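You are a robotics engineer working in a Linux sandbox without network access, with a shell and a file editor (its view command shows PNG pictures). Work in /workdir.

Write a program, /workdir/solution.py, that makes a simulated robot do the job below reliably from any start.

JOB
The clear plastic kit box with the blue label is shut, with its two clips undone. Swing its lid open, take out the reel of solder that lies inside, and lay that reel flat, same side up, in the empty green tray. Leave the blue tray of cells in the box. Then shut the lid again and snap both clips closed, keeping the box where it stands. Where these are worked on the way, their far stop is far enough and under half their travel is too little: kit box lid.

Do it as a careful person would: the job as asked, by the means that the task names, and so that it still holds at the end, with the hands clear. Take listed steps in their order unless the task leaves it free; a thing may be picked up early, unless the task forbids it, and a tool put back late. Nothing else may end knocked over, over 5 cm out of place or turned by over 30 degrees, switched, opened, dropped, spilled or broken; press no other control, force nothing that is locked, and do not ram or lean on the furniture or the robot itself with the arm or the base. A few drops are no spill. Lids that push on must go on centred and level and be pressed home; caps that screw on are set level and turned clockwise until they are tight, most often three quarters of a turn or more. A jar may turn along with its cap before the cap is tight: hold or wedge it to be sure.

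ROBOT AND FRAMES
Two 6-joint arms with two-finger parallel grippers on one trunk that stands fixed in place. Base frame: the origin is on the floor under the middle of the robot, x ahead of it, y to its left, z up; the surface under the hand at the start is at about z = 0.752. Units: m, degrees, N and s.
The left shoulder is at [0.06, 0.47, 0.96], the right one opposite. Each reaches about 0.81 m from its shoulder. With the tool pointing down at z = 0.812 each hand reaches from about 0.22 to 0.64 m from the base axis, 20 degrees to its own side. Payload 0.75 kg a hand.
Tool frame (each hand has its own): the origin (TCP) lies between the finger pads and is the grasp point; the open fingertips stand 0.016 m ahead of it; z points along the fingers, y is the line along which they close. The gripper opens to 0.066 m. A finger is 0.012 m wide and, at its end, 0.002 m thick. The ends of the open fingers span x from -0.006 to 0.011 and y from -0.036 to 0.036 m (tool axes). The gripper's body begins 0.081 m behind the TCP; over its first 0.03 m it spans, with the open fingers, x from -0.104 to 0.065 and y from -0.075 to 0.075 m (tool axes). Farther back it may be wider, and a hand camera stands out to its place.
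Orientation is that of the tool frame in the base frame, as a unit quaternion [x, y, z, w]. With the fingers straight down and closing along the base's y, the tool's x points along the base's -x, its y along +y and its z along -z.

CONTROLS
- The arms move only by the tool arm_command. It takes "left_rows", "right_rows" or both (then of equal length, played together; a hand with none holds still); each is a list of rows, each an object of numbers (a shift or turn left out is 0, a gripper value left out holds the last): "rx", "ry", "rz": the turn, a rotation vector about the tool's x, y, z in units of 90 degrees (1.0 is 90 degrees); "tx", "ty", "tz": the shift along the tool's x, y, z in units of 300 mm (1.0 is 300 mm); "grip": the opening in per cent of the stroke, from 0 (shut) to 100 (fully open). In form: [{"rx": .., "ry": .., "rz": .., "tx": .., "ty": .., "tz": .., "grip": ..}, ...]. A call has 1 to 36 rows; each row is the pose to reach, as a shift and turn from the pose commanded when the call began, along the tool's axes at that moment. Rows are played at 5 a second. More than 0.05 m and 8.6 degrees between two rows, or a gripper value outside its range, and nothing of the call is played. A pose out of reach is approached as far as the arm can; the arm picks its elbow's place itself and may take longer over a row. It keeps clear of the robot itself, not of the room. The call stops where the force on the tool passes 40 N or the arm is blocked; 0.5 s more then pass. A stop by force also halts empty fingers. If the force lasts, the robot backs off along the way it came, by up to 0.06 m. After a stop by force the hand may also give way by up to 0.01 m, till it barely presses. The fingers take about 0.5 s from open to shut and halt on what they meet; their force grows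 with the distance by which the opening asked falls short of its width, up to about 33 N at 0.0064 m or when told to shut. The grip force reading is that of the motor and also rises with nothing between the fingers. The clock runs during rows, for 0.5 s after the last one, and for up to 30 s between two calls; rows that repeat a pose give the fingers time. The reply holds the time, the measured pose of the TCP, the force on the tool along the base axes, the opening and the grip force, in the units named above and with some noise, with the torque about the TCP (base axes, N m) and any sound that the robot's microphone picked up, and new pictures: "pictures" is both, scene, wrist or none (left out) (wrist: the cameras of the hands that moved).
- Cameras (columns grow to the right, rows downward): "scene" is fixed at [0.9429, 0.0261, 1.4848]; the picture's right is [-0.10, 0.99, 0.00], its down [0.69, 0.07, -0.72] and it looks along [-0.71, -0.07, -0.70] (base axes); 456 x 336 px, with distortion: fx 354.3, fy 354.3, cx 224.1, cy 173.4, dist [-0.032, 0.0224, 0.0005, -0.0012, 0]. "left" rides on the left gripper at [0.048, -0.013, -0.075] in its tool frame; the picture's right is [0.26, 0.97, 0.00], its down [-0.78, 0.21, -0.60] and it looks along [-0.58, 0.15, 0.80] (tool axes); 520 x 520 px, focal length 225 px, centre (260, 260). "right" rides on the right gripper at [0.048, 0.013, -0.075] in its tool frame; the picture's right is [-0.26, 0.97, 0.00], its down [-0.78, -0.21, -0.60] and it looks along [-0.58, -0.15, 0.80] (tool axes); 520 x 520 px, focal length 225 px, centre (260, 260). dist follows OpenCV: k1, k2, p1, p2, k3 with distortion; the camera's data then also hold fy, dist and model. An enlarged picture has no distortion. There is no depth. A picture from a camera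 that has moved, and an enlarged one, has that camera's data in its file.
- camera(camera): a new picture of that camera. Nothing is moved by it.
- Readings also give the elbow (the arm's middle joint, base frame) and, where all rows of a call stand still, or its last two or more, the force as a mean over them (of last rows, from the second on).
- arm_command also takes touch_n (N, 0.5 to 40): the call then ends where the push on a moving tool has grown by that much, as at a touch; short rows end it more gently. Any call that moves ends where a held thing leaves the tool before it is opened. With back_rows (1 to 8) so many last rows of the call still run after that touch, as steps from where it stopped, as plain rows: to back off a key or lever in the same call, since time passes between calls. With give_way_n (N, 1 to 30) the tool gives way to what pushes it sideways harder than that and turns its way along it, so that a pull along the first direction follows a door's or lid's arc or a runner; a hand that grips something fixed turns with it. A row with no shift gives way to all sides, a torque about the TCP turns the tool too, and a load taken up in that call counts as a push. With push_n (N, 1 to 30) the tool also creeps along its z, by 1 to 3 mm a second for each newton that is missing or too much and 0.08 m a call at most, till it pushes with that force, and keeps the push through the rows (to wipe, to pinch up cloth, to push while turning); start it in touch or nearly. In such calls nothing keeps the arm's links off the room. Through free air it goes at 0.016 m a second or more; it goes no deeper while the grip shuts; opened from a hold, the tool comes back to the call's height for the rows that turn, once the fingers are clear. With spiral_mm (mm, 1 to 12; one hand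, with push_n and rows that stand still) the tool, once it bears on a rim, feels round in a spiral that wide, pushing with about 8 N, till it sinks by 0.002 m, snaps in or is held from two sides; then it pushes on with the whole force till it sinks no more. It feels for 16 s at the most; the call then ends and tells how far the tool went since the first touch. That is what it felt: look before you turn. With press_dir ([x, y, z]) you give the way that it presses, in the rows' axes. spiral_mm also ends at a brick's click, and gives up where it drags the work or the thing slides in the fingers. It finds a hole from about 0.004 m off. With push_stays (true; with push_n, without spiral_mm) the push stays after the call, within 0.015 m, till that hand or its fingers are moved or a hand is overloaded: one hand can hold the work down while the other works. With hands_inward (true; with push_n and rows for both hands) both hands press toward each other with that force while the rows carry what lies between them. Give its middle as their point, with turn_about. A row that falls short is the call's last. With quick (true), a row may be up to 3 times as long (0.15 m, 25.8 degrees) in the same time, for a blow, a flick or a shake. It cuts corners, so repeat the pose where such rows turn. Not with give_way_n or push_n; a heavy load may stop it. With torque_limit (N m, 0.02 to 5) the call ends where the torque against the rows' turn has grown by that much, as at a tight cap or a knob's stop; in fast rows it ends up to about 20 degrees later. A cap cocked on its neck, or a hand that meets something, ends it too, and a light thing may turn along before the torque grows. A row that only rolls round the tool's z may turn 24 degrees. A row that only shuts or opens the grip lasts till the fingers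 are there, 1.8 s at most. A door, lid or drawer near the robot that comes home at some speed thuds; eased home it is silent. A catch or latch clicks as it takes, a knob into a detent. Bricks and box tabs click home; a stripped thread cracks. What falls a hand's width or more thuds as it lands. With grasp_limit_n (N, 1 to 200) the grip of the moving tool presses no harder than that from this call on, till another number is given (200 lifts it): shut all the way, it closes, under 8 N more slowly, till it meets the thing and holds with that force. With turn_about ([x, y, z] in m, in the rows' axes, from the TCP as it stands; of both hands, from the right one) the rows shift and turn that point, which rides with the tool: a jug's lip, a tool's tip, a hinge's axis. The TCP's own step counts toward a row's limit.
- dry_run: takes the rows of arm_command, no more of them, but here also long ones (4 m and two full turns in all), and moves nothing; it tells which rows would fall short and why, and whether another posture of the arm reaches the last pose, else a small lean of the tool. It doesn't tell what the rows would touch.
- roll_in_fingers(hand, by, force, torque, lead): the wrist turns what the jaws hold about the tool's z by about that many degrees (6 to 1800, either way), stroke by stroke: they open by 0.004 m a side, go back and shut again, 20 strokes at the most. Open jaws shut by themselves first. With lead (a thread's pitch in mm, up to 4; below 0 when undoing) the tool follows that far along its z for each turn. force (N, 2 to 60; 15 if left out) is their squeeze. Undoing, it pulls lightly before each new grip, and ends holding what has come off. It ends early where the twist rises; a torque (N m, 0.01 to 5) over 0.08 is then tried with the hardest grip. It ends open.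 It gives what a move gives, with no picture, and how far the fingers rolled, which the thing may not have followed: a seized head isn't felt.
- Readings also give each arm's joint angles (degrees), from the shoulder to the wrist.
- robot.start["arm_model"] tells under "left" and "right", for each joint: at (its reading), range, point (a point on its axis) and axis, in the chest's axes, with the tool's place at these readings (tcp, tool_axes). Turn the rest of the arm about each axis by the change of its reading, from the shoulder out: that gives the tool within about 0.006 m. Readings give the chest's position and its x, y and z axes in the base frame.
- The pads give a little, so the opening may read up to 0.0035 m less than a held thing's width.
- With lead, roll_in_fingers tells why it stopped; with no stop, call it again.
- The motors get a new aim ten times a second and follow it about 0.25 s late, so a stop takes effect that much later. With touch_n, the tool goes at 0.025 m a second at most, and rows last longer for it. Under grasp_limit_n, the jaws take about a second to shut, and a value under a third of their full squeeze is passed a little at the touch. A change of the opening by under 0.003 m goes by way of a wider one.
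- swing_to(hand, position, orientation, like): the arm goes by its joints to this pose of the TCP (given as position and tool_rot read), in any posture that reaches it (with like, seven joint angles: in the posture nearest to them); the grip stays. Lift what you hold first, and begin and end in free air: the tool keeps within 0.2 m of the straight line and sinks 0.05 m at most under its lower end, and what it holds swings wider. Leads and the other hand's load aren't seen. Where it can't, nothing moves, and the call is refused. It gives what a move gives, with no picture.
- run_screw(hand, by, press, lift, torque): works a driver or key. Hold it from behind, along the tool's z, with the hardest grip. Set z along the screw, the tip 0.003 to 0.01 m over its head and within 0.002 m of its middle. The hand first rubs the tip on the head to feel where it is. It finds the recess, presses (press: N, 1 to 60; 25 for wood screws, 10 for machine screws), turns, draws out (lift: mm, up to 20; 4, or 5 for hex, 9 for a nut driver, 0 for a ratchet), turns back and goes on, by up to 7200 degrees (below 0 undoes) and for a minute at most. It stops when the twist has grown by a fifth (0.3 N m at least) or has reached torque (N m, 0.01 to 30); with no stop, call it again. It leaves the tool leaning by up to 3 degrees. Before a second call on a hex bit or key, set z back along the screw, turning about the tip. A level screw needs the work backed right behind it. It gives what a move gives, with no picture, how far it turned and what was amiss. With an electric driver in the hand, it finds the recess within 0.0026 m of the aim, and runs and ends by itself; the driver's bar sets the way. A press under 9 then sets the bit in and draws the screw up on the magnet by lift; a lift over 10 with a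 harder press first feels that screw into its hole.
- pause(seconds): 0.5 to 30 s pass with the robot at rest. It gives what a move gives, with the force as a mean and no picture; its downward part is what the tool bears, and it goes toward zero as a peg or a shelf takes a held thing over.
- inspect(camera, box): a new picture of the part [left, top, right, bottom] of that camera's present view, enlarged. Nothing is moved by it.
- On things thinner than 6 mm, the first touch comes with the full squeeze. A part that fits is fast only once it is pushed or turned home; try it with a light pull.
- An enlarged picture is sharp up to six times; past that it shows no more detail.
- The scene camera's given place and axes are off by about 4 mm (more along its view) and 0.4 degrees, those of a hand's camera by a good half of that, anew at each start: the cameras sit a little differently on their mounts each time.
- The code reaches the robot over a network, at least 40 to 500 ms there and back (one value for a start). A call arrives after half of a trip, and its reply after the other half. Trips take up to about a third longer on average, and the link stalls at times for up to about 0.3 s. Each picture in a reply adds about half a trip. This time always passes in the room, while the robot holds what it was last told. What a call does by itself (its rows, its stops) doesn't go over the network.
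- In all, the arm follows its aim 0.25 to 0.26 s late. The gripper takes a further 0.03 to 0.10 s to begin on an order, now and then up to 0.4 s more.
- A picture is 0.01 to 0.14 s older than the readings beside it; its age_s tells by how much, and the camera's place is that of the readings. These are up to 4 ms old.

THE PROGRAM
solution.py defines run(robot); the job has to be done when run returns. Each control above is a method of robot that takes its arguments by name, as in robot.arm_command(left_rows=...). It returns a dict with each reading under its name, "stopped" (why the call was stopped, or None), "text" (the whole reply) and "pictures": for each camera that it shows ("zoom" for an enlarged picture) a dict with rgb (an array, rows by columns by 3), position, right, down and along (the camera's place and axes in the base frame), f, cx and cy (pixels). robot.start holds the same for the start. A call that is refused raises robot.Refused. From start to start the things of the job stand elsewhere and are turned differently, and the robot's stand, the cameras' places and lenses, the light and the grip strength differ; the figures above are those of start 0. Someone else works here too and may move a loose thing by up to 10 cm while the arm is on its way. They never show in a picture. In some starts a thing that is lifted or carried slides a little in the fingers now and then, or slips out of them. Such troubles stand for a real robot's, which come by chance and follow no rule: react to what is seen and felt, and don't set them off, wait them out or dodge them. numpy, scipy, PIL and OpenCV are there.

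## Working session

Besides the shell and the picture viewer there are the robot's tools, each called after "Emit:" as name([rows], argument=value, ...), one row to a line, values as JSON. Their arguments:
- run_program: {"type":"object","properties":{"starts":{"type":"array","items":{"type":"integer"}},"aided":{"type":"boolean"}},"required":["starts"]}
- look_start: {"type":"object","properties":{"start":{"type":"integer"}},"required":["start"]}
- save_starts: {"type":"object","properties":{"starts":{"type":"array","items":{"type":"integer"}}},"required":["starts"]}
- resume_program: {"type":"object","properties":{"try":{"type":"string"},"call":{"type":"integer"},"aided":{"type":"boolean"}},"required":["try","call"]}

Start 0 reads:
t: 0.0
left_position: [0.2808, 0.0743, 1.0652]
left_tool_rot: [0.0, 1.0, 0.007, -0.004]
left_force: [-0.8, 0.8, -0.6]
left_wrist_torque: [-0.02, -0.04, 0.0]
left_finger_gap: 0.066
left_finger_force: 0.1
left_joint angles: [60.8, 20.2, 0.0, 61.3, 0.0, 99.4, 60.8]
left_elbow: [0.1371, 0.3299, 1.2211]
right_position: [0.4263, -0.2768, 1.0393]
right_tool_rot: [-0.001, 1.0, -0.003, -0.005]
right_force: [0.2, 0.7, -0.5]
right_wrist_torque: [-0.01, 0.05, 0.0]
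right_finger_gap: 0.0661
right_finger_force: 0.1
right_joint angles: [27.8, 11.2, 0.0, 79.5, 0.0, 90.0, 27.7]
right_elbow: [0.1599, -0.4148, 1.2422]
chest position: [-0.0002, 0.0002, 0.9602]
chest axes: [[1.0, 0.0, 0.0], [0.0, 1.0, 0.0], [0.0, 0.0, 1.0]]
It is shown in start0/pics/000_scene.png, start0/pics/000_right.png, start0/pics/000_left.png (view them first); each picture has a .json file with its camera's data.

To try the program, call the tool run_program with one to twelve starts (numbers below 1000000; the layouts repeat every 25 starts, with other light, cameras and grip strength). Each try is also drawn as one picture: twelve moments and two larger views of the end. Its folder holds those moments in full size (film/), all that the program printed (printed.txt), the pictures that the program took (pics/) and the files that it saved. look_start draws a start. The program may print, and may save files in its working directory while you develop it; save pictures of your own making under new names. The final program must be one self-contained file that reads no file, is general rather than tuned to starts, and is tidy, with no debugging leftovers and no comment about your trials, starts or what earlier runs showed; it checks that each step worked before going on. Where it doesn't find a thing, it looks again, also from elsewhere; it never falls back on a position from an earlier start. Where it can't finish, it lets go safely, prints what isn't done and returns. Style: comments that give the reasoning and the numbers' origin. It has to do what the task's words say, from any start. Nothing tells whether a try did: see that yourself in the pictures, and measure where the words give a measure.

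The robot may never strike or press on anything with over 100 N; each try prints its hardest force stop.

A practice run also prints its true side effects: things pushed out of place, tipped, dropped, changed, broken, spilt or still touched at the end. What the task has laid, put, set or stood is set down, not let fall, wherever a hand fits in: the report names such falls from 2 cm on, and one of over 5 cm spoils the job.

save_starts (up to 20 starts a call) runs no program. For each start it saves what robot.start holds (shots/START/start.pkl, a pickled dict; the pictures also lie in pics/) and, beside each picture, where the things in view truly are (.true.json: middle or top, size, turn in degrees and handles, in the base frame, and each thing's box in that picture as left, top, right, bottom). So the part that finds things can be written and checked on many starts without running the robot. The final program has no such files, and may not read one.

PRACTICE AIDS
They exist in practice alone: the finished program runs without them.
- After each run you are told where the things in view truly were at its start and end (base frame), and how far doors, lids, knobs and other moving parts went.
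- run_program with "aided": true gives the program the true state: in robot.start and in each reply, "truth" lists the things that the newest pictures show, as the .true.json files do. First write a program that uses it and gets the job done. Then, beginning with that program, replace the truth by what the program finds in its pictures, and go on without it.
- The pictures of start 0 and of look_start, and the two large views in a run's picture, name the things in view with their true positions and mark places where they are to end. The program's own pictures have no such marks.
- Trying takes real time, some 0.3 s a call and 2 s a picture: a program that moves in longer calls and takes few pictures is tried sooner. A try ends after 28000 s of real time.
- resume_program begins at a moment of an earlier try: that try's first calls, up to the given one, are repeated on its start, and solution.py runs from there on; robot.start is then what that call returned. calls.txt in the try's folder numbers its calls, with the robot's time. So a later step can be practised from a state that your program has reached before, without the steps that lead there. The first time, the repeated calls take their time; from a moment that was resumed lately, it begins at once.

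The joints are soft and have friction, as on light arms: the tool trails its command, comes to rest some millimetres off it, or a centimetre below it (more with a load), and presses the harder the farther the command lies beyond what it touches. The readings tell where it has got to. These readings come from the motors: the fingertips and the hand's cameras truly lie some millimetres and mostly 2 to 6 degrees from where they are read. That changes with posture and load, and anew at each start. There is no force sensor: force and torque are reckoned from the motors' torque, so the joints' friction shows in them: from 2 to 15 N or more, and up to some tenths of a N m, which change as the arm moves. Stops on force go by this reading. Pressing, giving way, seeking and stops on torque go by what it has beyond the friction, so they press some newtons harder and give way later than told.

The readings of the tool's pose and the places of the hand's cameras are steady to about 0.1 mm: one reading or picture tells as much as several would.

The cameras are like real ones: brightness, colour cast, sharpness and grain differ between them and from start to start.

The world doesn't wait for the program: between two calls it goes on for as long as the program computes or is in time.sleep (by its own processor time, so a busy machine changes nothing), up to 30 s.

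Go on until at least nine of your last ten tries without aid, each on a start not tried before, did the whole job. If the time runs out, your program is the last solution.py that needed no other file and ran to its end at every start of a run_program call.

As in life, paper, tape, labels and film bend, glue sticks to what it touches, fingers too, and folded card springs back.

```bash
cd /workdir; ls -laR . | head -50; cat start0/pics/*.json; nproc; free -g; python3 -c "import cv2, scipy, numpy; print(cv2.__version__, scipy.__version__, numpy.__version__)"; pip list 2>/dev/null
```

```text
.:
total 16
drwxr-xr-x  4 agent agent 4096 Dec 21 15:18 .
drwxr-xr-x 22 root  root  4096 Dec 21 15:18 ..
drwxr-xr-x  2 agent agent 4096 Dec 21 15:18 pics
drwxr-xr-x  3 agent agent 4096 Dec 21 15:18 start0

./pics:
total 8
drwxr-xr-x 2 agent agent 4096 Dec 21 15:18 .
drwxr-xr-x 4 agent agent 4096 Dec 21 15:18 ..

./start0:
total 12
drwxr-xr-x 3 agent agent 4096 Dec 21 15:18 .
drwxr-xr-x 4 agent agent 4096 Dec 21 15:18 ..
drwxr-xr-x 2 agent agent 4096 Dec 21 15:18 pics

./start0/pics:
total 972
drwxr-xr-x 2 agent agent   4096 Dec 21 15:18 .
drwxr-xr-x 3 agent agent   4096 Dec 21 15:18 ..
-rw-r--r-- 1 agent agent    196 Jan  1  1970 000_left.json
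-rw-r--r-- 1 agent agent 359168 Jan  1  1970 000_left.png
-rw-r--r-- 1 agent agent    200 Jan  1  1970 000_right.json
-rw-r--r-- 1 agent agent 388496 Jan  1  1970 000_right.png
-rw-r--r-- 1 agent agent    276 Jan  1  1970 000_scene.json
-rw-r--r-- 1 agent agent 223309 Jan  1  1970 000_scene.png
{"position": [0.2334, 0.06, 1.1413], "right": [-0.2542, 0.9671, 0.0151], "down": [0.7805, 0.1959, 0.5936], "along": [0.5711, 0.1627, -0.8045], "f": 225.3, "cx": 260.0, "cy": 260.0, "age_s": 0.043}{"position": [0.3793, -0.2649, 1.1145], "right": [0.256, 0.9667, -0.0074], "down": [0.7819, -0.2026, 0.5895], "along": [0.5684, -0.1568, -0.8077], "f": 225.3, "cx": 260.0, "cy": 260.0, "age_s": 0.024}{"position": [0.9429, 0.0261, 1.4848], "right": [-0.1026, 0.9947, 0.0], "down": [0.6927, 0.0714, -0.7177], "along": [-0.7139, -0.0736, -0.6964], "f": 354.3, "cx": 224.1, "cy": 173.4, "fy": 354.3, "dist": [-0.032, 0.0224, 0.0005, -0.0012, 0], "model": "radial", "age_s": 0.081}2
               total        used        free      shared  buff/cache   available
Mem:               3           0           3           0           0           3
Swap:              0           0           0
4.12.0 1.16.1 2.3.5
```

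View /workdir/start0/pics/000_scene.png

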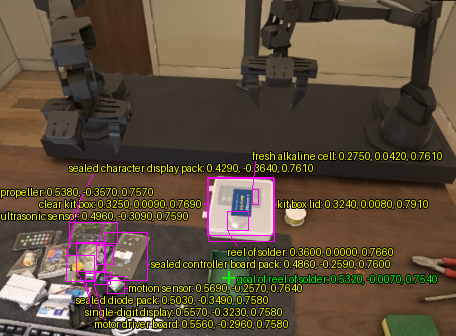

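View /workdir/start0/pics/000_right.png

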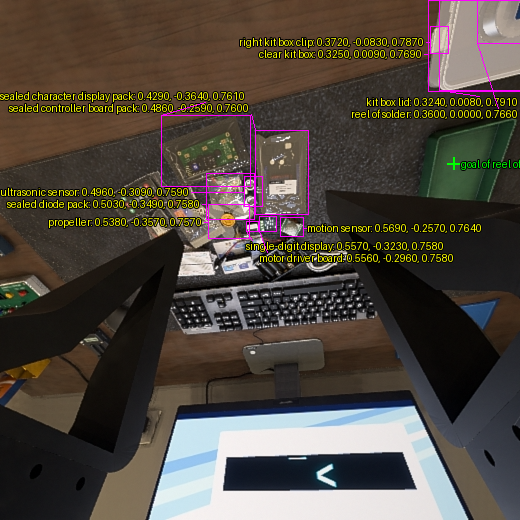

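View /workdir/start0/pics/000_left.png

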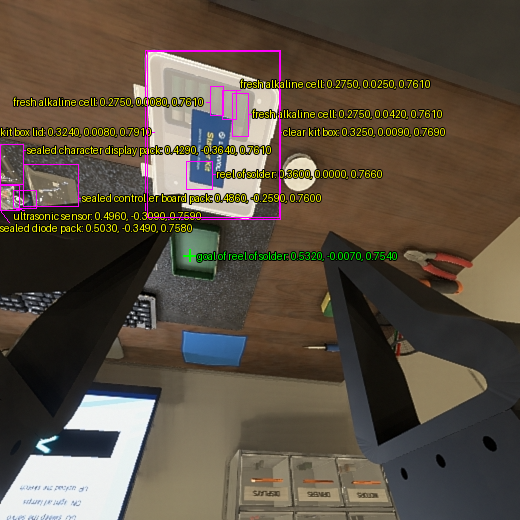

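Emit:
save_starts(starts=[0,1,2,3,4,5,6,7,8,9,10,11,12,13,14,15,16,17,18,19])

```text
shots/0: start.pkl, pics/000_scene.true.json, pics/000_right.true.json, pics/000_left.true.json
shots/1: start.pkl, pics/000_scene.true.json, pics/000_right.true.json, pics/000_left.true.json
shots/2: start.pkl, pics/000_scene.true.json, pics/000_right.true.json, pics/000_left.true.json
shots/3: start.pkl, pics/000_scene.true.json, pics/000_right.true.json, pics/000_left.true.json
shots/4: start.pkl, pics/000_scene.true.json, pics/000_right.true.json, pics/000_left.true.json
shots/5: start.pkl, pics/000_scene.true.json, pics/000_right.true.json, pics/000_left.true.json
shots/6: start.pkl, pics/000_scene.true.json, pics/000_right.true.json, pics/000_left.true.json
shots/7: start.pkl, pics/000_scene.true.json, pics/000_right.true.json, pics/000_left.true.json
shots/8: start.pkl, pics/000_scene.true.json, pics/000_right.true.json, pics/000_left.true.json
shots/9: start.pkl, pics/000_scene.true.json, pics/000_right.true.json, pics/000_left.true.json
shots/10: start.pkl, pics/000_scene.true.json, pics/000_right.true.json, pics/000_left.true.json
shots/11: start.pkl, pics/000_scene.true.json, pics/000_right.true.json, pics/000_left.true.json
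shots/12: start.pkl, pics/000_scene.true.json, pics/000_right.true.json, pics/000_left.true.json
shots/13: start.pkl, pics/000_scene.true.json, pics/000_right.true.json, pics/000_left.true.json
shots/14: start.pkl, pics/000_scene.true.json, pics/000_right.true.json, pics/000_left.true.json
shots/15: start.pkl, pics/000_scene.true.json, pics/000_right.true.json, pics/000_left.true.json
shots/16: start.pkl, pics/000_scene.true.json, pics/000_right.true.json, pics/000_left.true.json
shots/17: start.pkl, pics/000_scene.true.json, pics/000_right.true.json, pics/000_left.true.json
shots/18: start.pkl, pics/000_scene.true.json, pics/000_right.true.json, pics/000_left.true.json
shots/19: start.pkl, pics/000_scene.true.json, pics/000_right.true.json, pics/000_left.true.json
```

```bash
cd /workdir; ls shots/0 shots/0/pics; cat shots/0/pics/000_left.true.json; echo; cat shots/0/pics/000_scene.true.json; echo; python3 -c "
import pickle
d=pickle.load(open('shots/0/start.pkl','rb'))
for k,v in d.items():
    if k=='pictures':
        for c,p in v.items(): print(c,{a:(b if a!='rgb' else b.shape) for a,b in p.items()})
    else: print(k,v)
"
```

```text
shots/0:
pics
start.pkl

shots/0/pics:
000_left.json
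000_left.png
000_left.true.json
000_right.json
000_right.png
000_right.true.json
000_scene.json
000_scene.png
000_scene.true.json
{"time_s": 0.0, "things": [{"name": "kit box lid", "centre": [0.324, 0.008, 0.791], "handles": [[0.324, -0.072, 0.788]], "moves": "turns", "axis": [-1.0, 0.0, -0.01], "pivot": [0.325, 0.091, 0.785], "now": -0.0, "shut_open": [0.0, 186.0], "box": [145, 50, 280, 219]}, {"name": "reel of solder", "centre": [0.36, 0.0, 0.766], "size": [0.052, 0.052, 0.026], "yaw": -90.0, "tilt": 1, "foot_top_z": [0.753, 0.78], "box": [186, 161, 212, 189]}, {"name": "parts tray", "top": [0.532, -0.007, 0.754], "size": [0.124, 0.084], "yaw": -178.0}, {"name": "right kit box clip", "centre": [0.372, -0.083, 0.787], "handles": [[0.371, -0.087, 0.789]], "moves": "turns", "axis": [-1.0, 0.0, -0.01], "pivot": [0.372, -0.076, 0.788], "now": 80.0, "shut_open": [0.0, 80.0]}, {"name": "sealed controller board pack", "centre": [0.486, -0.259, 0.76], "size": [0.131, 0.088, 0.016], "yaw": 0.0, "tilt": 0, "foot_top_z": [0.752, 0.768], "box": [23, 164, 78, 206]}, {"name": "ultrasonic sensor", "centre": [0.496, -0.309, 0.759], "size": [0.015, 0.045, 0.027], "yaw": -103.0, "tilt": 90, "foot_top_z": [0.752, 0.767], "box": [13, 190, 36, 208]}, {"name": "sealed character display pack", "centre": [0.429, -0.364, 0.761], "size": [0.075, 0.127, 0.018], "yaw": 0.0, "tilt": 0, "foot_top_z": [0.752, 0.77], "box": [0, 144, 23, 184]}, {"name": "sealed diode pack", "centre": [0.503, -0.349, 0.758], "size": [0.081, 0.067, 0.012], "yaw": 0.0, "tilt": 0, "foot_top_z": [0.752, 0.764], "box": [0, 185, 19, 210]}, {"name": "fresh alkaline cell", "centre": [0.275, 0.042, 0.761], "size": [0.05, 0.014, 0.014], "yaw": 0.0, "tilt": 1, "foot_top_z": [0.754, 0.769], "box": [232, 93, 248, 136]}, {"name": "fresh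 alkaline cell", "centre": [0.275, 0.025, 0.761], "size": [0.05, 0.014, 0.014], "yaw": 0.0, "tilt": 1, "foot_top_z": [0.754, 0.769], "box": [222, 90, 236, 119]}, {"name": "fresh alkaline cell", "centre": [0.275, 0.008, 0.761], "size": [0.05, 0.014, 0.014], "yaw": 0.0, "tilt": 1, "foot_top_z": [0.754, 0.769], "box": [210, 86, 223, 115]}, {"name": "motion sensor", "centre": [0.569, -0.257, 0.764], "size": [0.025, 0.032, 0.024], "yaw": -34.0, "tilt": 0, "foot_top_z": [0.752, 0.776]}, {"name": "single-digit display", "centre": [0.557, -0.323, 0.758], "size": [0.014, 0.019, 0.013], "yaw": -2.0, "tilt": 0, "foot_top_z": [0.752, 0.765]}, {"name": "clear kit box", "centre": [0.325, 0.009, 0.769], "size": [0.188, 0.166, 0.036], "yaw": 0.0, "tilt": 1, "foot_top_z": [0.75, 0.788], "box": [147, 51, 279, 217]}, {"name": "motor driver board", "centre": [0.556, -0.296, 0.758], "size": [0.022, 0.028, 0.013], "yaw": -6.0, "tilt": 0, "foot_top_z": [0.752, 0.765]}, {"name": "propeller", "centre": [0.538, -0.357, 0.757], "size": [0.069, 0.068, 0.01], "yaw": 0.0, "tilt": 180, "foot_top_z": [0.752, 0.762]}]}
{"time_s": 0.0, "things": [{"name": "kit box lid", "centre": [0.324, 0.008, 0.791], "handles": [[0.324, -0.072, 0.788]], "moves": "turns", "axis": [-1.0, 0.0, -0.01], "pivot": [0.325, 0.091, 0.785], "now": -0.0, "shut_open": [0.0, 186.0], "box": [207, 177, 273, 235]}, {"name": "reel of solder", "centre": [0.36, 0.0, 0.766], "size": [0.052, 0.052, 0.026], "yaw": -90.0, "tilt": 1, "foot_top_z": [0.753, 0.78], "box": [227, 211, 248, 230]}, {"name": "parts tray", "top": [0.532, -0.007, 0.754], "size": [0.124, 0.084], "yaw": -178.0}, {"name": "right kit box clip", "centre": [0.372, -0.083, 0.787], "handles": [[0.371, -0.087, 0.789]], "moves": "turns", "axis": [-1.0, 0.0, -0.01], "pivot": [0.372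, -0.076, 0.788], "now": 80.0, "shut_open": [0.0, 80.0]}, {"name": "sealed controller board pack", "centre": [0.486, -0.259, 0.76], "size": [0.131, 0.088, 0.016], "yaw": 0.0, "tilt": 0, "foot_top_z": [0.752, 0.768], "box": [104, 232, 147, 280]}, {"name": "ultrasonic sensor", "centre": [0.496, -0.309, 0.759], "size": [0.015, 0.045, 0.027], "yaw": -103.0, "tilt": 90, "foot_top_z": [0.752, 0.767], "box": [96, 245, 113, 264]}, {"name": "sealed character display pack", "centre": [0.429, -0.364, 0.761], "size": [0.075, 0.127, 0.018], "yaw": 0.0, "tilt": 0, "foot_top_z": [0.752, 0.77], "box": [69, 222, 117, 243]}, {"name": "sealed diode pack", "centre": [0.503, -0.349, 0.758], "size": [0.081, 0.067, 0.012], "yaw": 0.0, "tilt": 0, "foot_top_z": [0.752, 0.764], "box": [76, 242, 105, 271]}, {"name": "fresh alkaline cell", "centre": [0.275, 0.042, 0.761], "size": [0.05, 0.014, 0.014], "yaw": 0.0, "tilt": 1, "foot_top_z": [0.754, 0.769], "box": [252, 189, 258, 204]}, {"name": "fresh alkaline cell", "centre": [0.275, 0.025, 0.761], "size": [0.05, 0.014, 0.014], "yaw": 0.0, "tilt": 1, "foot_top_z": [0.754, 0.769]}, {"name": "fresh alkaline cell", "centre": [0.275, 0.008, 0.761], "size": [0.05, 0.014, 0.014], "yaw": 0.0, "tilt": 1, "foot_top_z": [0.754, 0.769]}, {"name": "motion sensor", "centre": [0.569, -0.257, 0.764], "size": [0.025, 0.032, 0.024], "yaw": -34.0, "tilt": 0, "foot_top_z": [0.752, 0.776], "box": [107, 276, 124, 293]}, {"name": "single-digit display", "centre": [0.557, -0.323, 0.758], "size": [0.014, 0.019, 0.013], "yaw": -2.0, "tilt": 0, "foot_top_z": [0.752, 0.765], "box": [85, 273, 95, 280]}, {"name": "clear kit box", "centre": [0.325, 0.009, 0.769], "size": [0.188, 0.166, 0.036], "yaw": 0.0, "tilt": 1, "foot_top_z": [0.75, 0.788], "box": [208, 178, 274, 241]}, {"name":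 "motor driver board", "centre": [0.556, -0.296, 0.758], "size": [0.022, 0.028, 0.013], "yaw": -6.0, "tilt": 0, "foot_top_z": [0.752, 0.765], "box": [94, 272, 110, 284]}, {"name": "propeller", "centre": [0.538, -0.357, 0.757], "size": [0.069, 0.068, 0.01], "yaw": 0.0, "tilt": 180, "foot_top_z": [0.752, 0.762], "box": [66, 255, 94, 281]}]}
stopped None
text t: 0.0
left_position: [0.2808, 0.0743, 1.0652]
left_tool_rot: [0.0, 1.0, 0.007, -0.004]
left_force: [-0.8, 0.8, -0.6]
left_wrist_torque: [-0.02, -0.04, 0.0]
left_finger_gap: 0.066
left_finger_force: 0.1
left_joint angles: [60.8, 20.2, 0.0, 61.3, 0.0, 99.4, 60.8]
left_elbow: [0.1371, 0.3299, 1.2211]
right_position: [0.4263, -0.2768, 1.0393]
right_tool_rot: [-0.001, 1.0, -0.003, -0.005]
right_force: [0.2, 0.7, -0.5]
right_wrist_torque: [-0.01, 0.05, 0.0]
right_finger_gap: 0.0661
right_finger_force: 0.1
right_joint angles: [27.8, 11.2, 0.0, 79.5, 0.0, 90.0, 27.7]
right_elbow: [0.1599, -0.4148, 1.2422]
chest position: [-0.0002, 0.0002, 0.9602]
chest axes: [[1.0, 0.0, 0.0], [0.0, 1.0, 0.0], [0.0, 0.0, 1.0]]
t 0.0
left_position [0.2808, 0.0743, 1.0652]
left_tool_rot [0.0, 1.0, 0.007, -0.004]
left_force [-0.8, 0.8, -0.6]
left_wrist_torque [-0.02, -0.04, 0.0]
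left_finger_gap 0.066
left_finger_force 0.1
left_joint angles [60.8, 20.2, 0.0, 61.3, 0.0, 99.4, 60.8]
left_elbow [0.1371, 0.3299, 1.2211]
right_position [0.4263, -0.2768, 1.0393]
right_tool_rot [-0.001, 1.0, -0.003, -0.005]
right_force [0.2, 0.7, -0.5]
right_wrist_torque [-0.01, 0.05, 0.0]
right_finger_gap 0.0661
right_finger_force 0.1
right_joint angles [27.8, 11.2, 0.0, 79.5, 0.0, 90.0, 27.7]
right_elbow [0.1599, -0.4148, 1.2422]
chest position [-0.0002, 0.0002, 0.9602]
chest axes [[1.0, 0.0, 0.0], [0.0, 1.0, 0.0], [0.0, 0.0, 1.0]]
scene {'position': array([0.9429, 0.0261, 1.4848]), 'right': array([-0.1026,  0.9947,  0.    ]), 'down': array([ 0.6927,  0.0714, -0.7177]), 'along': array([-0.7139, -0.0736, -0.6964]), 'f': 354.3, 'cx': 224.1, 'cy': 173.4, 'fy': 354.3, 'dist': array([-0.032 ,  0.0224,  0.0005, -0.0012,  0.    ]), 'model': 'radial', 'age_s': 0.081, 'rgb': (336, 456, 3)}
right {'position': array([ 0.3793, -0.2649,  1.1145]), 'right': array([ 0.256 ,  0.9667, -0.0074]), 'down': array([ 0.7819, -0.2026,  0.5895]), 'along': array([ 0.5684, -0.1568, -0.8077]), 'f': 225.3, 'cx': 260.0, 'cy': 260.0, 'age_s': 0.024, 'rgb': (520, 520, 3)}
left {'position': array([0.2334, 0.06  , 1.1413]), 'right': array([-0.2542,  0.9671,  0.0151]), 'down': array([0.7805, 0.1959, 0.5936]), 'along': array([ 0.5711,  0.1627, -0.8045]), 'f': 225.3, 'cx': 260.0, 'cy': 260.0, 'age_s': 0.043, 'rgb': (520, 520, 3)}
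arm_model {'left': {'at': [60.84, 20.22, 0.0, 61.31, 0.05, 99.37, 60.76], 'range': [[-175.0, 175.0], [-104.0, 70.0], [0.0, 0.0], [2.0, 178.0], [-175.0, 175.0], [-105.0, 126.0], [-175.0, 175.0]], 'point': [[0.06, 0.47, -0.048], [0.06, 0.47, 0.0], [0.06, 0.47, 0.0], [0.1378, 0.3306, 0.2609], [0.2341, 0.1579, 0.2904], [0.2823, 0.0715, 0.3051], [0.2815, 0.0729, 0.2003]], 'axis': [[0.0, 0.0, -1.0], [0.8733, 0.4872, 0.0], [0.0, 0.0, 0.0], [0.8733, 0.4872, 0.0], [-0.4819, 0.8638, -0.1472], [0.8733, 0.4871, -0.0009], [0.0084, -0.0134, 0.9999]], 'slides': [False, False, False, False, False, False, False], 'tcp': [0.2807, 0.0742, 0.1054], 'tool_axes': [[-1.0, 0.0007, 0.0077], [0.0008, 0.9999, 0.0134], [-0.0076, 0.0134, -0.9999]]}, 'right': {'at': [27.79, 11.17, 0.0, 79.53, 0.04, 90.03, 27.67], 'range': [[-175.0, 175.0], [-104.0, 70.0], [0.0, 0.0], [2.0, 178.0], [-175.0, 175.0], [-105.0, 126.0], [-175.0, 175.0]], 'point': [[0.06, -0.47, -0.0481], [0.06, -0.47, 0.0], [0.06, -0.47, 0.0], [0.1631, -0.4157, 0.2828], [0.34, -0.3224, 0.2804], [0.4285, -0.2758, 0.2792], [0.4273, -0.2764, 0.1744]], 'axis': [[0.0, 0.0, 1.0], [-0.4662, 0.8847, 0.0], [0.0, 0.0, 0.0], [-0.4662, 0.8847, 0.0], [0.8846, 0.4662, -0.0121], [-0.4662, 0.8847, 0.0008], [-0.0115, -0.0052, -0.9999]], 'slides': [False, False, False, False, False, False, False], 'tcp': [0.4263, -0.2769, 0.0794], 'tool_axes': [[-0.9999, -0.0012, 0.0107], [-0.0013, 1.0, -0.0052], [-0.0107, -0.0052, -0.9999]]}}
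```

Emit:
save_starts(starts=[20,21,22,23,24])

```text
shots/20: start.pkl, pics/000_scene.true.json, pics/000_right.true.json, pics/000_left.true.json
shots/21: start.pkl, pics/000_scene.true.json, pics/000_right.true.json, pics/000_left.true.json
shots/22: start.pkl, pics/000_scene.true.json, pics/000_right.true.json, pics/000_left.true.json
shots/23: start.pkl, pics/000_scene.true.json, pics/000_right.true.json, pics/000_left.true.json
shots/24: start.pkl, pics/000_scene.true.json, pics/000_right.true.json, pics/000_left.true.json
```

```bash
cd /workdir; mkdir -p dev; cat > dev/summ.py <<'E'
import json,pickle,numpy as np
from PIL import Image
for s in range(25):
    T={}
    for c in ['scene','left','right']:
        for t in json.load(open(f'shots/{s}/pics/000_{c}.true.json'))['things']:
            T.setdefault(t['name'],t)
    d=pickle.load(open(f'shots/{s}/start.pkl','rb'))
    b=T['clear kit box'];l=T['kit box lid'];r=T.get('reel of solder');p=T.get('parts tray')
    print(s,'box',b['centre'],b['size'],b['yaw'],'lid',l['pivot'],l['axis'],l['handles'],l['shut_open'])
    print('    reel',r and (r['centre'],r['size'],r['foot_top_z']),'tray',p and (p['top'],p['size'],p['yaw']),'L',d['left_position'],'R',d['right_position'])
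    for k in T:
        if 'clip' in k: print('    ',k,T[k]['centre'],T[k]['pivot'],T[k]['handles'],T[k]['now'])
    print('    cam',d['pictures']['scene']['position'],d['pictures']['scene']['f'], d['chest position'])
for k in range(3):
    ims=[Image.open(f'shots/{s}/pics/000_scene.png') for s in range(k*9,min(25,k*9+9))]
    W=Image.new('RGB',(456*3,336*3))
    for i,im in enumerate(ims): W.paste(im,(456*(i%3),336*(i//3)))
    W.save(f'dev/m{k}.png')
E
python3 dev/summ.py
```

```text
0 box [0.325, 0.009, 0.769] [0.188, 0.166, 0.036] 0.0 lid [0.325, 0.091, 0.785] [-1.0, 0.0, -0.01] [[0.324, -0.072, 0.788]] [0.0, 186.0]
    reel ([0.36, 0.0, 0.766], [0.052, 0.052, 0.026], [0.753, 0.78]) tray ([0.532, -0.007, 0.754], [0.124, 0.084], -178.0) L [0.2808, 0.0743, 1.0652] R [0.4263, -0.2768, 1.0393]
     right kit box clip [0.372, -0.083, 0.787] [0.372, -0.076, 0.788] [[0.371, -0.087, 0.789]] 80.0
    cam [0.9429 0.0261 1.4848] 354.3 [-0.0002, 0.0002, 0.9602]
1 box [0.375, 0.158, 0.769] [0.188, 0.166, 0.036] 0.0 lid [0.375, 0.241, 0.785] [-1.0, 0.0, -0.01] [[0.375, 0.078, 0.788]] [0.0, 186.0]
    reel ([0.41, 0.15, 0.766], [0.052, 0.052, 0.026], [0.753, 0.78]) tray ([0.682, 0.203, 0.754], [0.124, 0.084], 87.0) L [0.3057, 0.2861, 1.1353] R [0.3478, -0.0678, 1.0381]
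     left kit box clip [0.328, 0.067, 0.786] [0.328, 0.074, 0.787] [[0.328, 0.063, 0.787]] 80.0
    cam [0.9088 0.418  1.5529] 355.4 [0.0001, 0.0001, 0.96]
2 box [0.375, 0.009, 0.769] [0.188, 0.166, 0.036] 0.0 lid [0.375, 0.091, 0.785] [-1.0, 0.0, -0.01] [[0.374, -0.072, 0.788]] [0.0, 186.0]
    reel ([0.41, 0.0, 0.766], [0.052, 0.052, 0.026], [0.753, 0.78]) tray ([0.613, 0.089, 0.754], [0.124, 0.084], -27.0) L [0.3307, 0.1272, 1.0395] R [0.3251, -0.1414, 1.04]
     left kit box clip [0.328, -0.083, 0.786] [0.328, -0.076, 0.787] [[0.328, -0.087, 0.787]] 80.0
    cam [0.8507 0.0876 1.6204] 348.8 [-0.0001, 0.0001, 0.96]
3 box [0.375, -0.042, 0.769] [0.188, 0.166, 0.036] 0.0 lid [0.375, 0.041, 0.785] [-1.0, 0.0, -0.01] [[0.374, -0.122, 0.788]] [0.0, 186.0]
    reel ([0.41, -0.05, 0.766], [0.052, 0.052, 0.026], [0.753, 0.78]) tray ([0.609, -0.042, 0.754], [0.124, 0.084], -154.0) L [0.288, 0.0357, 1.0388] R [0.3937, -0.2267, 1.04]
     right kit box clip [0.421, -0.133, 0.787] [0.421, -0.126, 0.788] [[0.421, -0.137, 0.789]] 80.0
     left kit box clip [0.327, -0.133, 0.786] [0.327, -0.126, 0.787] [[0.327, -0.137, 0.787]] 80.0
    cam [0.7446 0.4668 1.5148] 443.1 [-0.0, 0.0, 0.9601]
4 box [0.325, 0.108, 0.769] [0.188, 0.166, 0.036] 0.0 lid [0.325, 0.191, 0.785] [-1.0, 0.0, -0.01] [[0.325, 0.028, 0.788]] [0.0, 186.0]
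    reel ([0.36, 0.1, 0.766], [0.052, 0.052, 0.026], [0.753, 0.78]) tray ([0.609, 0.189, 0.754], [0.124, 0.084], -80.0) L [0.3167, 0.2733, 1.1321] R [0.3498, -0.0583, 1.0388]
     right kit box clip [0.372, 0.017, 0.787] [0.372, 0.024, 0.788] [[0.372, 0.013, 0.789]] 80.0
     left kit box clip [0.278, 0.017, 0.786] [0.278, 0.024, 0.787] [[0.278, 0.013, 0.787]] 80.0
    cam [0.7672 0.5259 1.5346] 385.2 [-0.0001, -0.0001, 0.96]
5 box [0.325, -0.042, 0.769] [0.188, 0.166, 0.036] 0.0 lid [0.325, 0.041, 0.785] [-1.0, 0.0, -0.01] [[0.324, -0.122, 0.788]] [0.0, 186.0]
    reel ([0.36, -0.05, 0.766], [0.052, 0.052, 0.026], [0.753, 0.78]) tray ([0.543, -0.021, 0.754], [0.124, 0.084], -103.0) L [0.3489, 0.0632, 1.038] R [0.2938, -0.1976, 1.1405]
     right kit box clip [0.371, -0.133, 0.787] [0.371, -0.126, 0.788] [[0.371, -0.137, 0.789]] 80.0
    cam [-0.2423 -0.4394  1.3385] 443.1 [-0.0, -0.0, 0.96]
6 box [0.325, -0.042, 0.769] [0.188, 0.166, 0.036] 0.0 lid [0.325, 0.041, 0.785] [-1.0, 0.0, -0.01] [[0.324, -0.122, 0.788]] [0.0, 186.0]
    reel ([0.36, -0.05, 0.766], [0.052, 0.052, 0.026], [0.753, 0.78]) tray ([0.618, -0.05, 0.754], [0.124, 0.084], -151.0) L [0.2874, 0.0424, 1.0389] R [0.3523, -0.2247, 1.0403]
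     left kit box clip [0.277, -0.133, 0.786] [0.277, -0.126, 0.787] [[0.277, -0.137, 0.787]] 80.0
    cam [0.955  0.0452 1.5631] 326.6 [-0.0002, -0.0001, 0.96]
7 box [0.375, -0.041, 0.769] [0.188, 0.166, 0.036] 0.0 lid [0.375, 0.041, 0.785] [-1.0, 0.0, -0.01] [[0.374, -0.122, 0.788]] [0.0, 186.0]
    reel ([0.41, -0.05, 0.766], [0.052, 0.052, 0.026], [0.753, 0.78]) tray ([0.593, -0.028, 0.754], [0.124, 0.084], 131.0) L [0.3417, 0.095, 1.0391] R [0.4538, -0.3546, 1.0402]
     right kit box clip [0.422, -0.133, 0.787] [0.422, -0.126, 0.788] [[0.421, -0.137, 0.789]] 80.0
     left kit box clip [0.328, -0.133, 0.786] [0.328, -0.126, 0.787] [[0.328, -0.137, 0.787]] 80.0
    cam [0.9897 0.1769 1.4784] 396.5 [0.0001, -0.0001, 0.96]
8 box [0.325, -0.092, 0.769] [0.188, 0.166, 0.036] 0.0 lid [0.325, -0.009, 0.785] [-1.0, 0.0, -0.01] [[0.324, -0.172, 0.788]] [0.0, 186.0]
    reel ([0.36, -0.1, 0.766], [0.052, 0.052, 0.026], [0.753, 0.78]) tray ([0.555, -0.023, 0.754], [0.124, 0.084], -138.0) L [0.2906, 0.001, 1.0375] R [0.2808, -0.2161, 1.1233]
     left kit box clip [0.277, -0.183, 0.786] [0.277, -0.176, 0.787] [[0.277, -0.187, 0.787]] 80.0
    cam [ 0.9708 -0.6536  1.6966] 443.1 [0.0001, 0.0001, 0.96]
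9 box [0.375, 0.009, 0.769] [0.188, 0.166, 0.036] 0.0 lid [0.375, 0.091, 0.785] [-1.0, 0.0, -0.01] [[0.374, -0.072, 0.788]] [0.0, 186.0]
    reel ([0.41, 0.0, 0.766], [0.052, 0.052, 0.026], [0.753, 0.78]) tray ([0.579, 0.035, 0.754], [0.124, 0.084], -77.0) L [0.2703, 0.1051, 1.0795] R [0.3166, -0.159, 1.0871]
    cam [0.8024 0.1554 1.6048] 365.6 [-0.0001, 0.0, 0.9601]
10 box [0.375, 0.009, 0.769] [0.188, 0.166, 0.036] 0.0 lid [0.375, 0.091, 0.785] [-1.0, 0.0, -0.01] [[0.374, -0.072, 0.788]] [0.0, 186.0]
    reel ([0.41, 0.0, 0.766], [0.052, 0.052, 0.026], [0.753, 0.78]) tray ([0.571, 0.001, 0.754], [0.124, 0.084], -48.0) L [0.3451, 0.0796, 1.0385] R [0.3516, -0.2268, 1.0764]
     right kit box clip [0.422, -0.083, 0.787] [0.422, -0.076, 0.788] [[0.421, -0.087, 0.789]] 80.0
     left kit box clip [0.328, -0.083, 0.786] [0.328, -0.076, 0.787] [[0.328, -0.087, 0.787]] 80.0
    cam [0.9621 0.1643 1.4678] 368.8 [-0.0001, 0.0, 0.9601]
11 box [0.325, 0.109, 0.769] [0.188, 0.166, 0.036] 0.0 lid [0.325, 0.191, 0.785] [-1.0, 0.0, -0.01] [[0.324, 0.028, 0.788]] [0.0, 186.0]
    reel ([0.36, 0.1, 0.766], [0.052, 0.052, 0.026], [0.753, 0.78]) tray ([0.561, 0.154, 0.754], [0.124, 0.084], 159.0) L [0.4044, 0.2543, 1.0403] R [0.2876, -0.0355, 1.038]
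     right kit box clip [0.372, 0.017, 0.787] [0.372, 0.024, 0.788] [[0.371, 0.013, 0.789]] 80.0
     left kit box clip [0.278, 0.017, 0.786] [0.278, 0.024, 0.787] [[0.278, 0.013, 0.787]] 80.0
    cam [0.9082 0.2864 1.5084] 363.2 [-0.0, 0.0001, 0.96]
12 box [0.425, 0.009, 0.769] [0.188, 0.166, 0.036] 0.0 lid [0.425, 0.091, 0.785] [-1.0, 0.0, -0.01] [[0.424, -0.072, 0.788]] [0.0, 186.0]
    reel ([0.46, 0.0, 0.766], [0.052, 0.052, 0.026], [0.753, 0.78]) tray ([0.629, 0.07, 0.754], [0.124, 0.084], -170.0) L [0.333, 0.1212, 1.0385] R [0.3128, -0.1657, 1.0645]
    cam [0.9208 0.4825 1.3658] 419.7 [-0.0001, 0.0001, 0.9598]
13 box [0.425, -0.042, 0.769] [0.188, 0.166, 0.036] 0.0 lid [0.425, 0.041, 0.785] [-1.0, 0.0, -0.01] [[0.424, -0.122, 0.788]] [0.0, 186.0]
    reel ([0.46, -0.05, 0.766], [0.052, 0.052, 0.026], [0.753, 0.78]) tray ([0.602, -0.103, 0.754], [0.124, 0.084], 84.0) L [0.2864, 0.0445, 1.0389] R [0.294, -0.1983, 1.1365]
    cam [ 0.9941 -0.1227  1.4951] 340.2 [-0.0, -0.0001, 0.96]
14 box [0.325, -0.091, 0.769] [0.188, 0.166, 0.036] 0.0 lid [0.325, -0.009, 0.785] [-1.0, 0.0, -0.01] [[0.324, -0.172, 0.788]] [0.0, 186.0]
    reel ([0.36, -0.1, 0.766], [0.052, 0.052, 0.026], [0.753, 0.78]) tray ([0.586, -0.057, 0.754], [0.124, 0.084], -85.0) L [0.29, 0.0145, 1.0385] R [0.3422, -0.3716, 1.1538]
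     left kit box clip [0.278, -0.183, 0.786] [0.278, -0.176, 0.787] [[0.278, -0.187, 0.787]] 80.0
    cam [ 0.724  -0.7067  1.4028] 412.9 [-0.0001, 0.0001, 0.9602]
15 box [0.375, -0.041, 0.769] [0.188, 0.166, 0.036] 0.0 lid [0.375, 0.041, 0.785] [-1.0, 0.0, -0.01] [[0.374, -0.122, 0.788]] [0.0, 186.0]
    reel ([0.41, -0.05, 0.766], [0.052, 0.052, 0.026], [0.753, 0.78]) tray ([0.562, -0.04, 0.754], [0.124, 0.084], 157.0) L [0.3474, 0.0684, 1.0378] R [0.3431, -0.2394, 1.0796]
     left kit box clip [0.328, -0.133, 0.786] [0.328, -0.126, 0.787] [[0.328, -0.137, 0.787]] 80.0
    cam [ 0.9434 -0.7757  1.5994] 443.1 [-0.0001, -0.0001, 0.96]
16 box [0.325, 0.008, 0.769] [0.188, 0.166, 0.036] 0.0 lid [0.325, 0.091, 0.785] [-1.0, 0.0, -0.01] [[0.324, -0.072, 0.788]] [0.0, 186.0]
    reel ([0.36, 0.0, 0.766], [0.052, 0.052, 0.026], [0.753, 0.78]) tray ([0.568, 0.045, 0.754], [0.124, 0.084], -17.0) L [0.3432, 0.0874, 1.0386] R [0.31, -0.1714, 1.103]
     left kit box clip [0.278, -0.083, 0.786] [0.277, -0.076, 0.787] [[0.277, -0.087, 0.787]] 80.0
    cam [ 0.9184 -0.1565  1.4976] 348.8 [0.0, -0.0, 0.9602]
17 box [0.325, 0.109, 0.769] [0.188, 0.166, 0.036] 0.0 lid [0.325, 0.191, 0.785] [-1.0, 0.0, -0.01] [[0.324, 0.028, 0.788]] [0.0, 186.0]
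    reel ([0.36, 0.1, 0.766], [0.052, 0.052, 0.026], [0.753, 0.78]) tray ([0.616, 0.161, 0.754], [0.124, 0.084], -26.0) L [0.3323, 0.2546, 1.0941] R [0.2777, -0.0828, 1.0603]
     left kit box clip [0.278, 0.017, 0.786] [0.278, 0.024, 0.787] [[0.278, 0.013, 0.787]] 80.0
    cam [0.9857 0.2427 1.4938] 348.0 [-0.0001, 0.0, 0.9599]
18 box [0.325, 0.009, 0.769] [0.188, 0.166, 0.036] 0.0 lid [0.325, 0.091, 0.785] [-1.0, 0.0, -0.01] [[0.324, -0.072, 0.788]] [0.0, 186.0]
    reel ([0.36, 0.0, 0.766], [0.052, 0.052, 0.026], [0.753, 0.78]) tray ([0.601, 0.013, 0.754], [0.124, 0.084], -73.0) L [0.3277, 0.1346, 1.0392] R [0.3491, -0.2303, 1.0833]
     right kit box clip [0.372, -0.083, 0.787] [0.372, -0.076, 0.788] [[0.371, -0.087, 0.789]] 80.0
     left kit box clip [0.278, -0.083, 0.786] [0.278, -0.076, 0.787] [[0.278, -0.087, 0.787]] 80.0
    cam [0.8858 0.2973 1.5082] 380.2 [-0.0, 0.0001, 0.9601]
19 box [0.375, 0.008, 0.769] [0.188, 0.166, 0.036] 0.0 lid [0.375, 0.091, 0.785] [-1.0, 0.0, -0.01] [[0.374, -0.072, 0.788]] [0.0, 186.0]
    reel ([0.41, 0.0, 0.766], [0.052, 0.052, 0.026], [0.753, 0.78]) tray ([0.512, -0.142, 0.754], [0.124, 0.084], -8.0) L [0.3405, 0.0962, 1.0384] R [0.3034, -0.1832, 1.1278]
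     left kit box clip [0.328, -0.083, 0.786] [0.327, -0.076, 0.787] [[0.327, -0.087, 0.787]] 80.0
    cam [0.9828 0.1128 1.4641] 416.4 [-0.0, 0.0001, 0.9601]
20 box [0.325, 0.109, 0.769] [0.188, 0.166, 0.036] 0.0 lid [0.325, 0.191, 0.785] [-1.0, 0.0, -0.01] [[0.324, 0.028, 0.788]] [0.0, 186.0]
    reel ([0.36, 0.1, 0.766], [0.052, 0.052, 0.026], [0.753, 0.78]) tray ([0.663, 0.127, 0.754], [0.124, 0.084], -29.0) L [0.3336, 0.2527, 1.0971] R [0.2872, -0.0374, 1.0382]
     right kit box clip [0.372, 0.017, 0.787] [0.372, 0.024, 0.788] [[0.371, 0.013, 0.789]] 80.0
    cam [ 0.8925 -0.6147  1.7646] 443.1 [0.0, -0.0001, 0.9601]
21 box [0.325, 0.009, 0.769] [0.188, 0.166, 0.036] 0.0 lid [0.325, 0.091, 0.785] [-1.0, 0.0, -0.01] [[0.324, -0.072, 0.788]] [0.0, 186.0]
    reel ([0.36, 0.0, 0.766], [0.052, 0.052, 0.026], [0.753, 0.78]) tray ([0.603, 0.029, 0.754], [0.124, 0.084], -40.0) L [0.3331, 0.1222, 1.0393] R [0.323, -0.1453, 1.0392]
     left kit box clip [0.278, -0.083, 0.786] [0.278, -0.076, 0.787] [[0.278, -0.087, 0.787]] 80.0
    cam [ 0.7316 -0.4138  1.5534] 326.4 [0.0, 0.0002, 0.96]
22 box [0.325, 0.009, 0.769] [0.188, 0.166, 0.036] 0.0 lid [0.325, 0.091, 0.785] [-1.0, 0.0, -0.01] [[0.324, -0.072, 0.788]] [0.0, 186.0]
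    reel ([0.36, 0.0, 0.766], [0.052, 0.052, 0.026], [0.753, 0.78]) tray ([0.612, 0.063, 0.754], [0.124, 0.084], 8.0) L [0.3307, 0.1271, 1.0397] R [0.3187, -0.1547, 1.0398]
     left kit box clip [0.278, -0.083, 0.786] [0.278, -0.076, 0.787] [[0.278, -0.087, 0.787]] 80.0
    cam [ 0.8345 -0.0558  1.63  ] 349.9 [-0.0, -0.0002, 0.9601]
23 box [0.375, 0.009, 0.769] [0.188, 0.166, 0.036] 0.0 lid [0.375, 0.091, 0.785] [-1.0, 0.0, -0.01] [[0.374, -0.072, 0.788]] [0.0, 186.0]
    reel ([0.41, 0.0, 0.766], [0.052, 0.052, 0.026], [0.753, 0.78]) tray ([0.592, 0.01, 0.754], [0.124, 0.084], -63.0) L [0.2784, 0.0827, 1.0779] R [0.3207, -0.1507, 1.0399]
    cam [0.9582 0.3733 1.4041] 424.9 [0.0, -0.0001, 0.96]
24 box [0.375, -0.091, 0.769] [0.188, 0.166, 0.036] 0.0 lid [0.375, -0.009, 0.785] [-1.0, 0.0, -0.01] [[0.374, -0.172, 0.788]] [0.0, 186.0]
    reel ([0.41, -0.1, 0.766], [0.052, 0.052, 0.026], [0.753, 0.78]) tray ([0.575, -0.117, 0.754], [0.124, 0.084], 90.0) L [0.2899, 0.0158, 1.0373] R [0.374, -0.3201, 1.1023]
     left kit box clip [0.328, -0.183, 0.786] [0.328, -0.176, 0.787] [[0.328, -0.187, 0.787]] 80.0
    cam [ 0.8861 -0.023   1.5672] 372.1 [-0.0001, 0.0002, 0.96]
```

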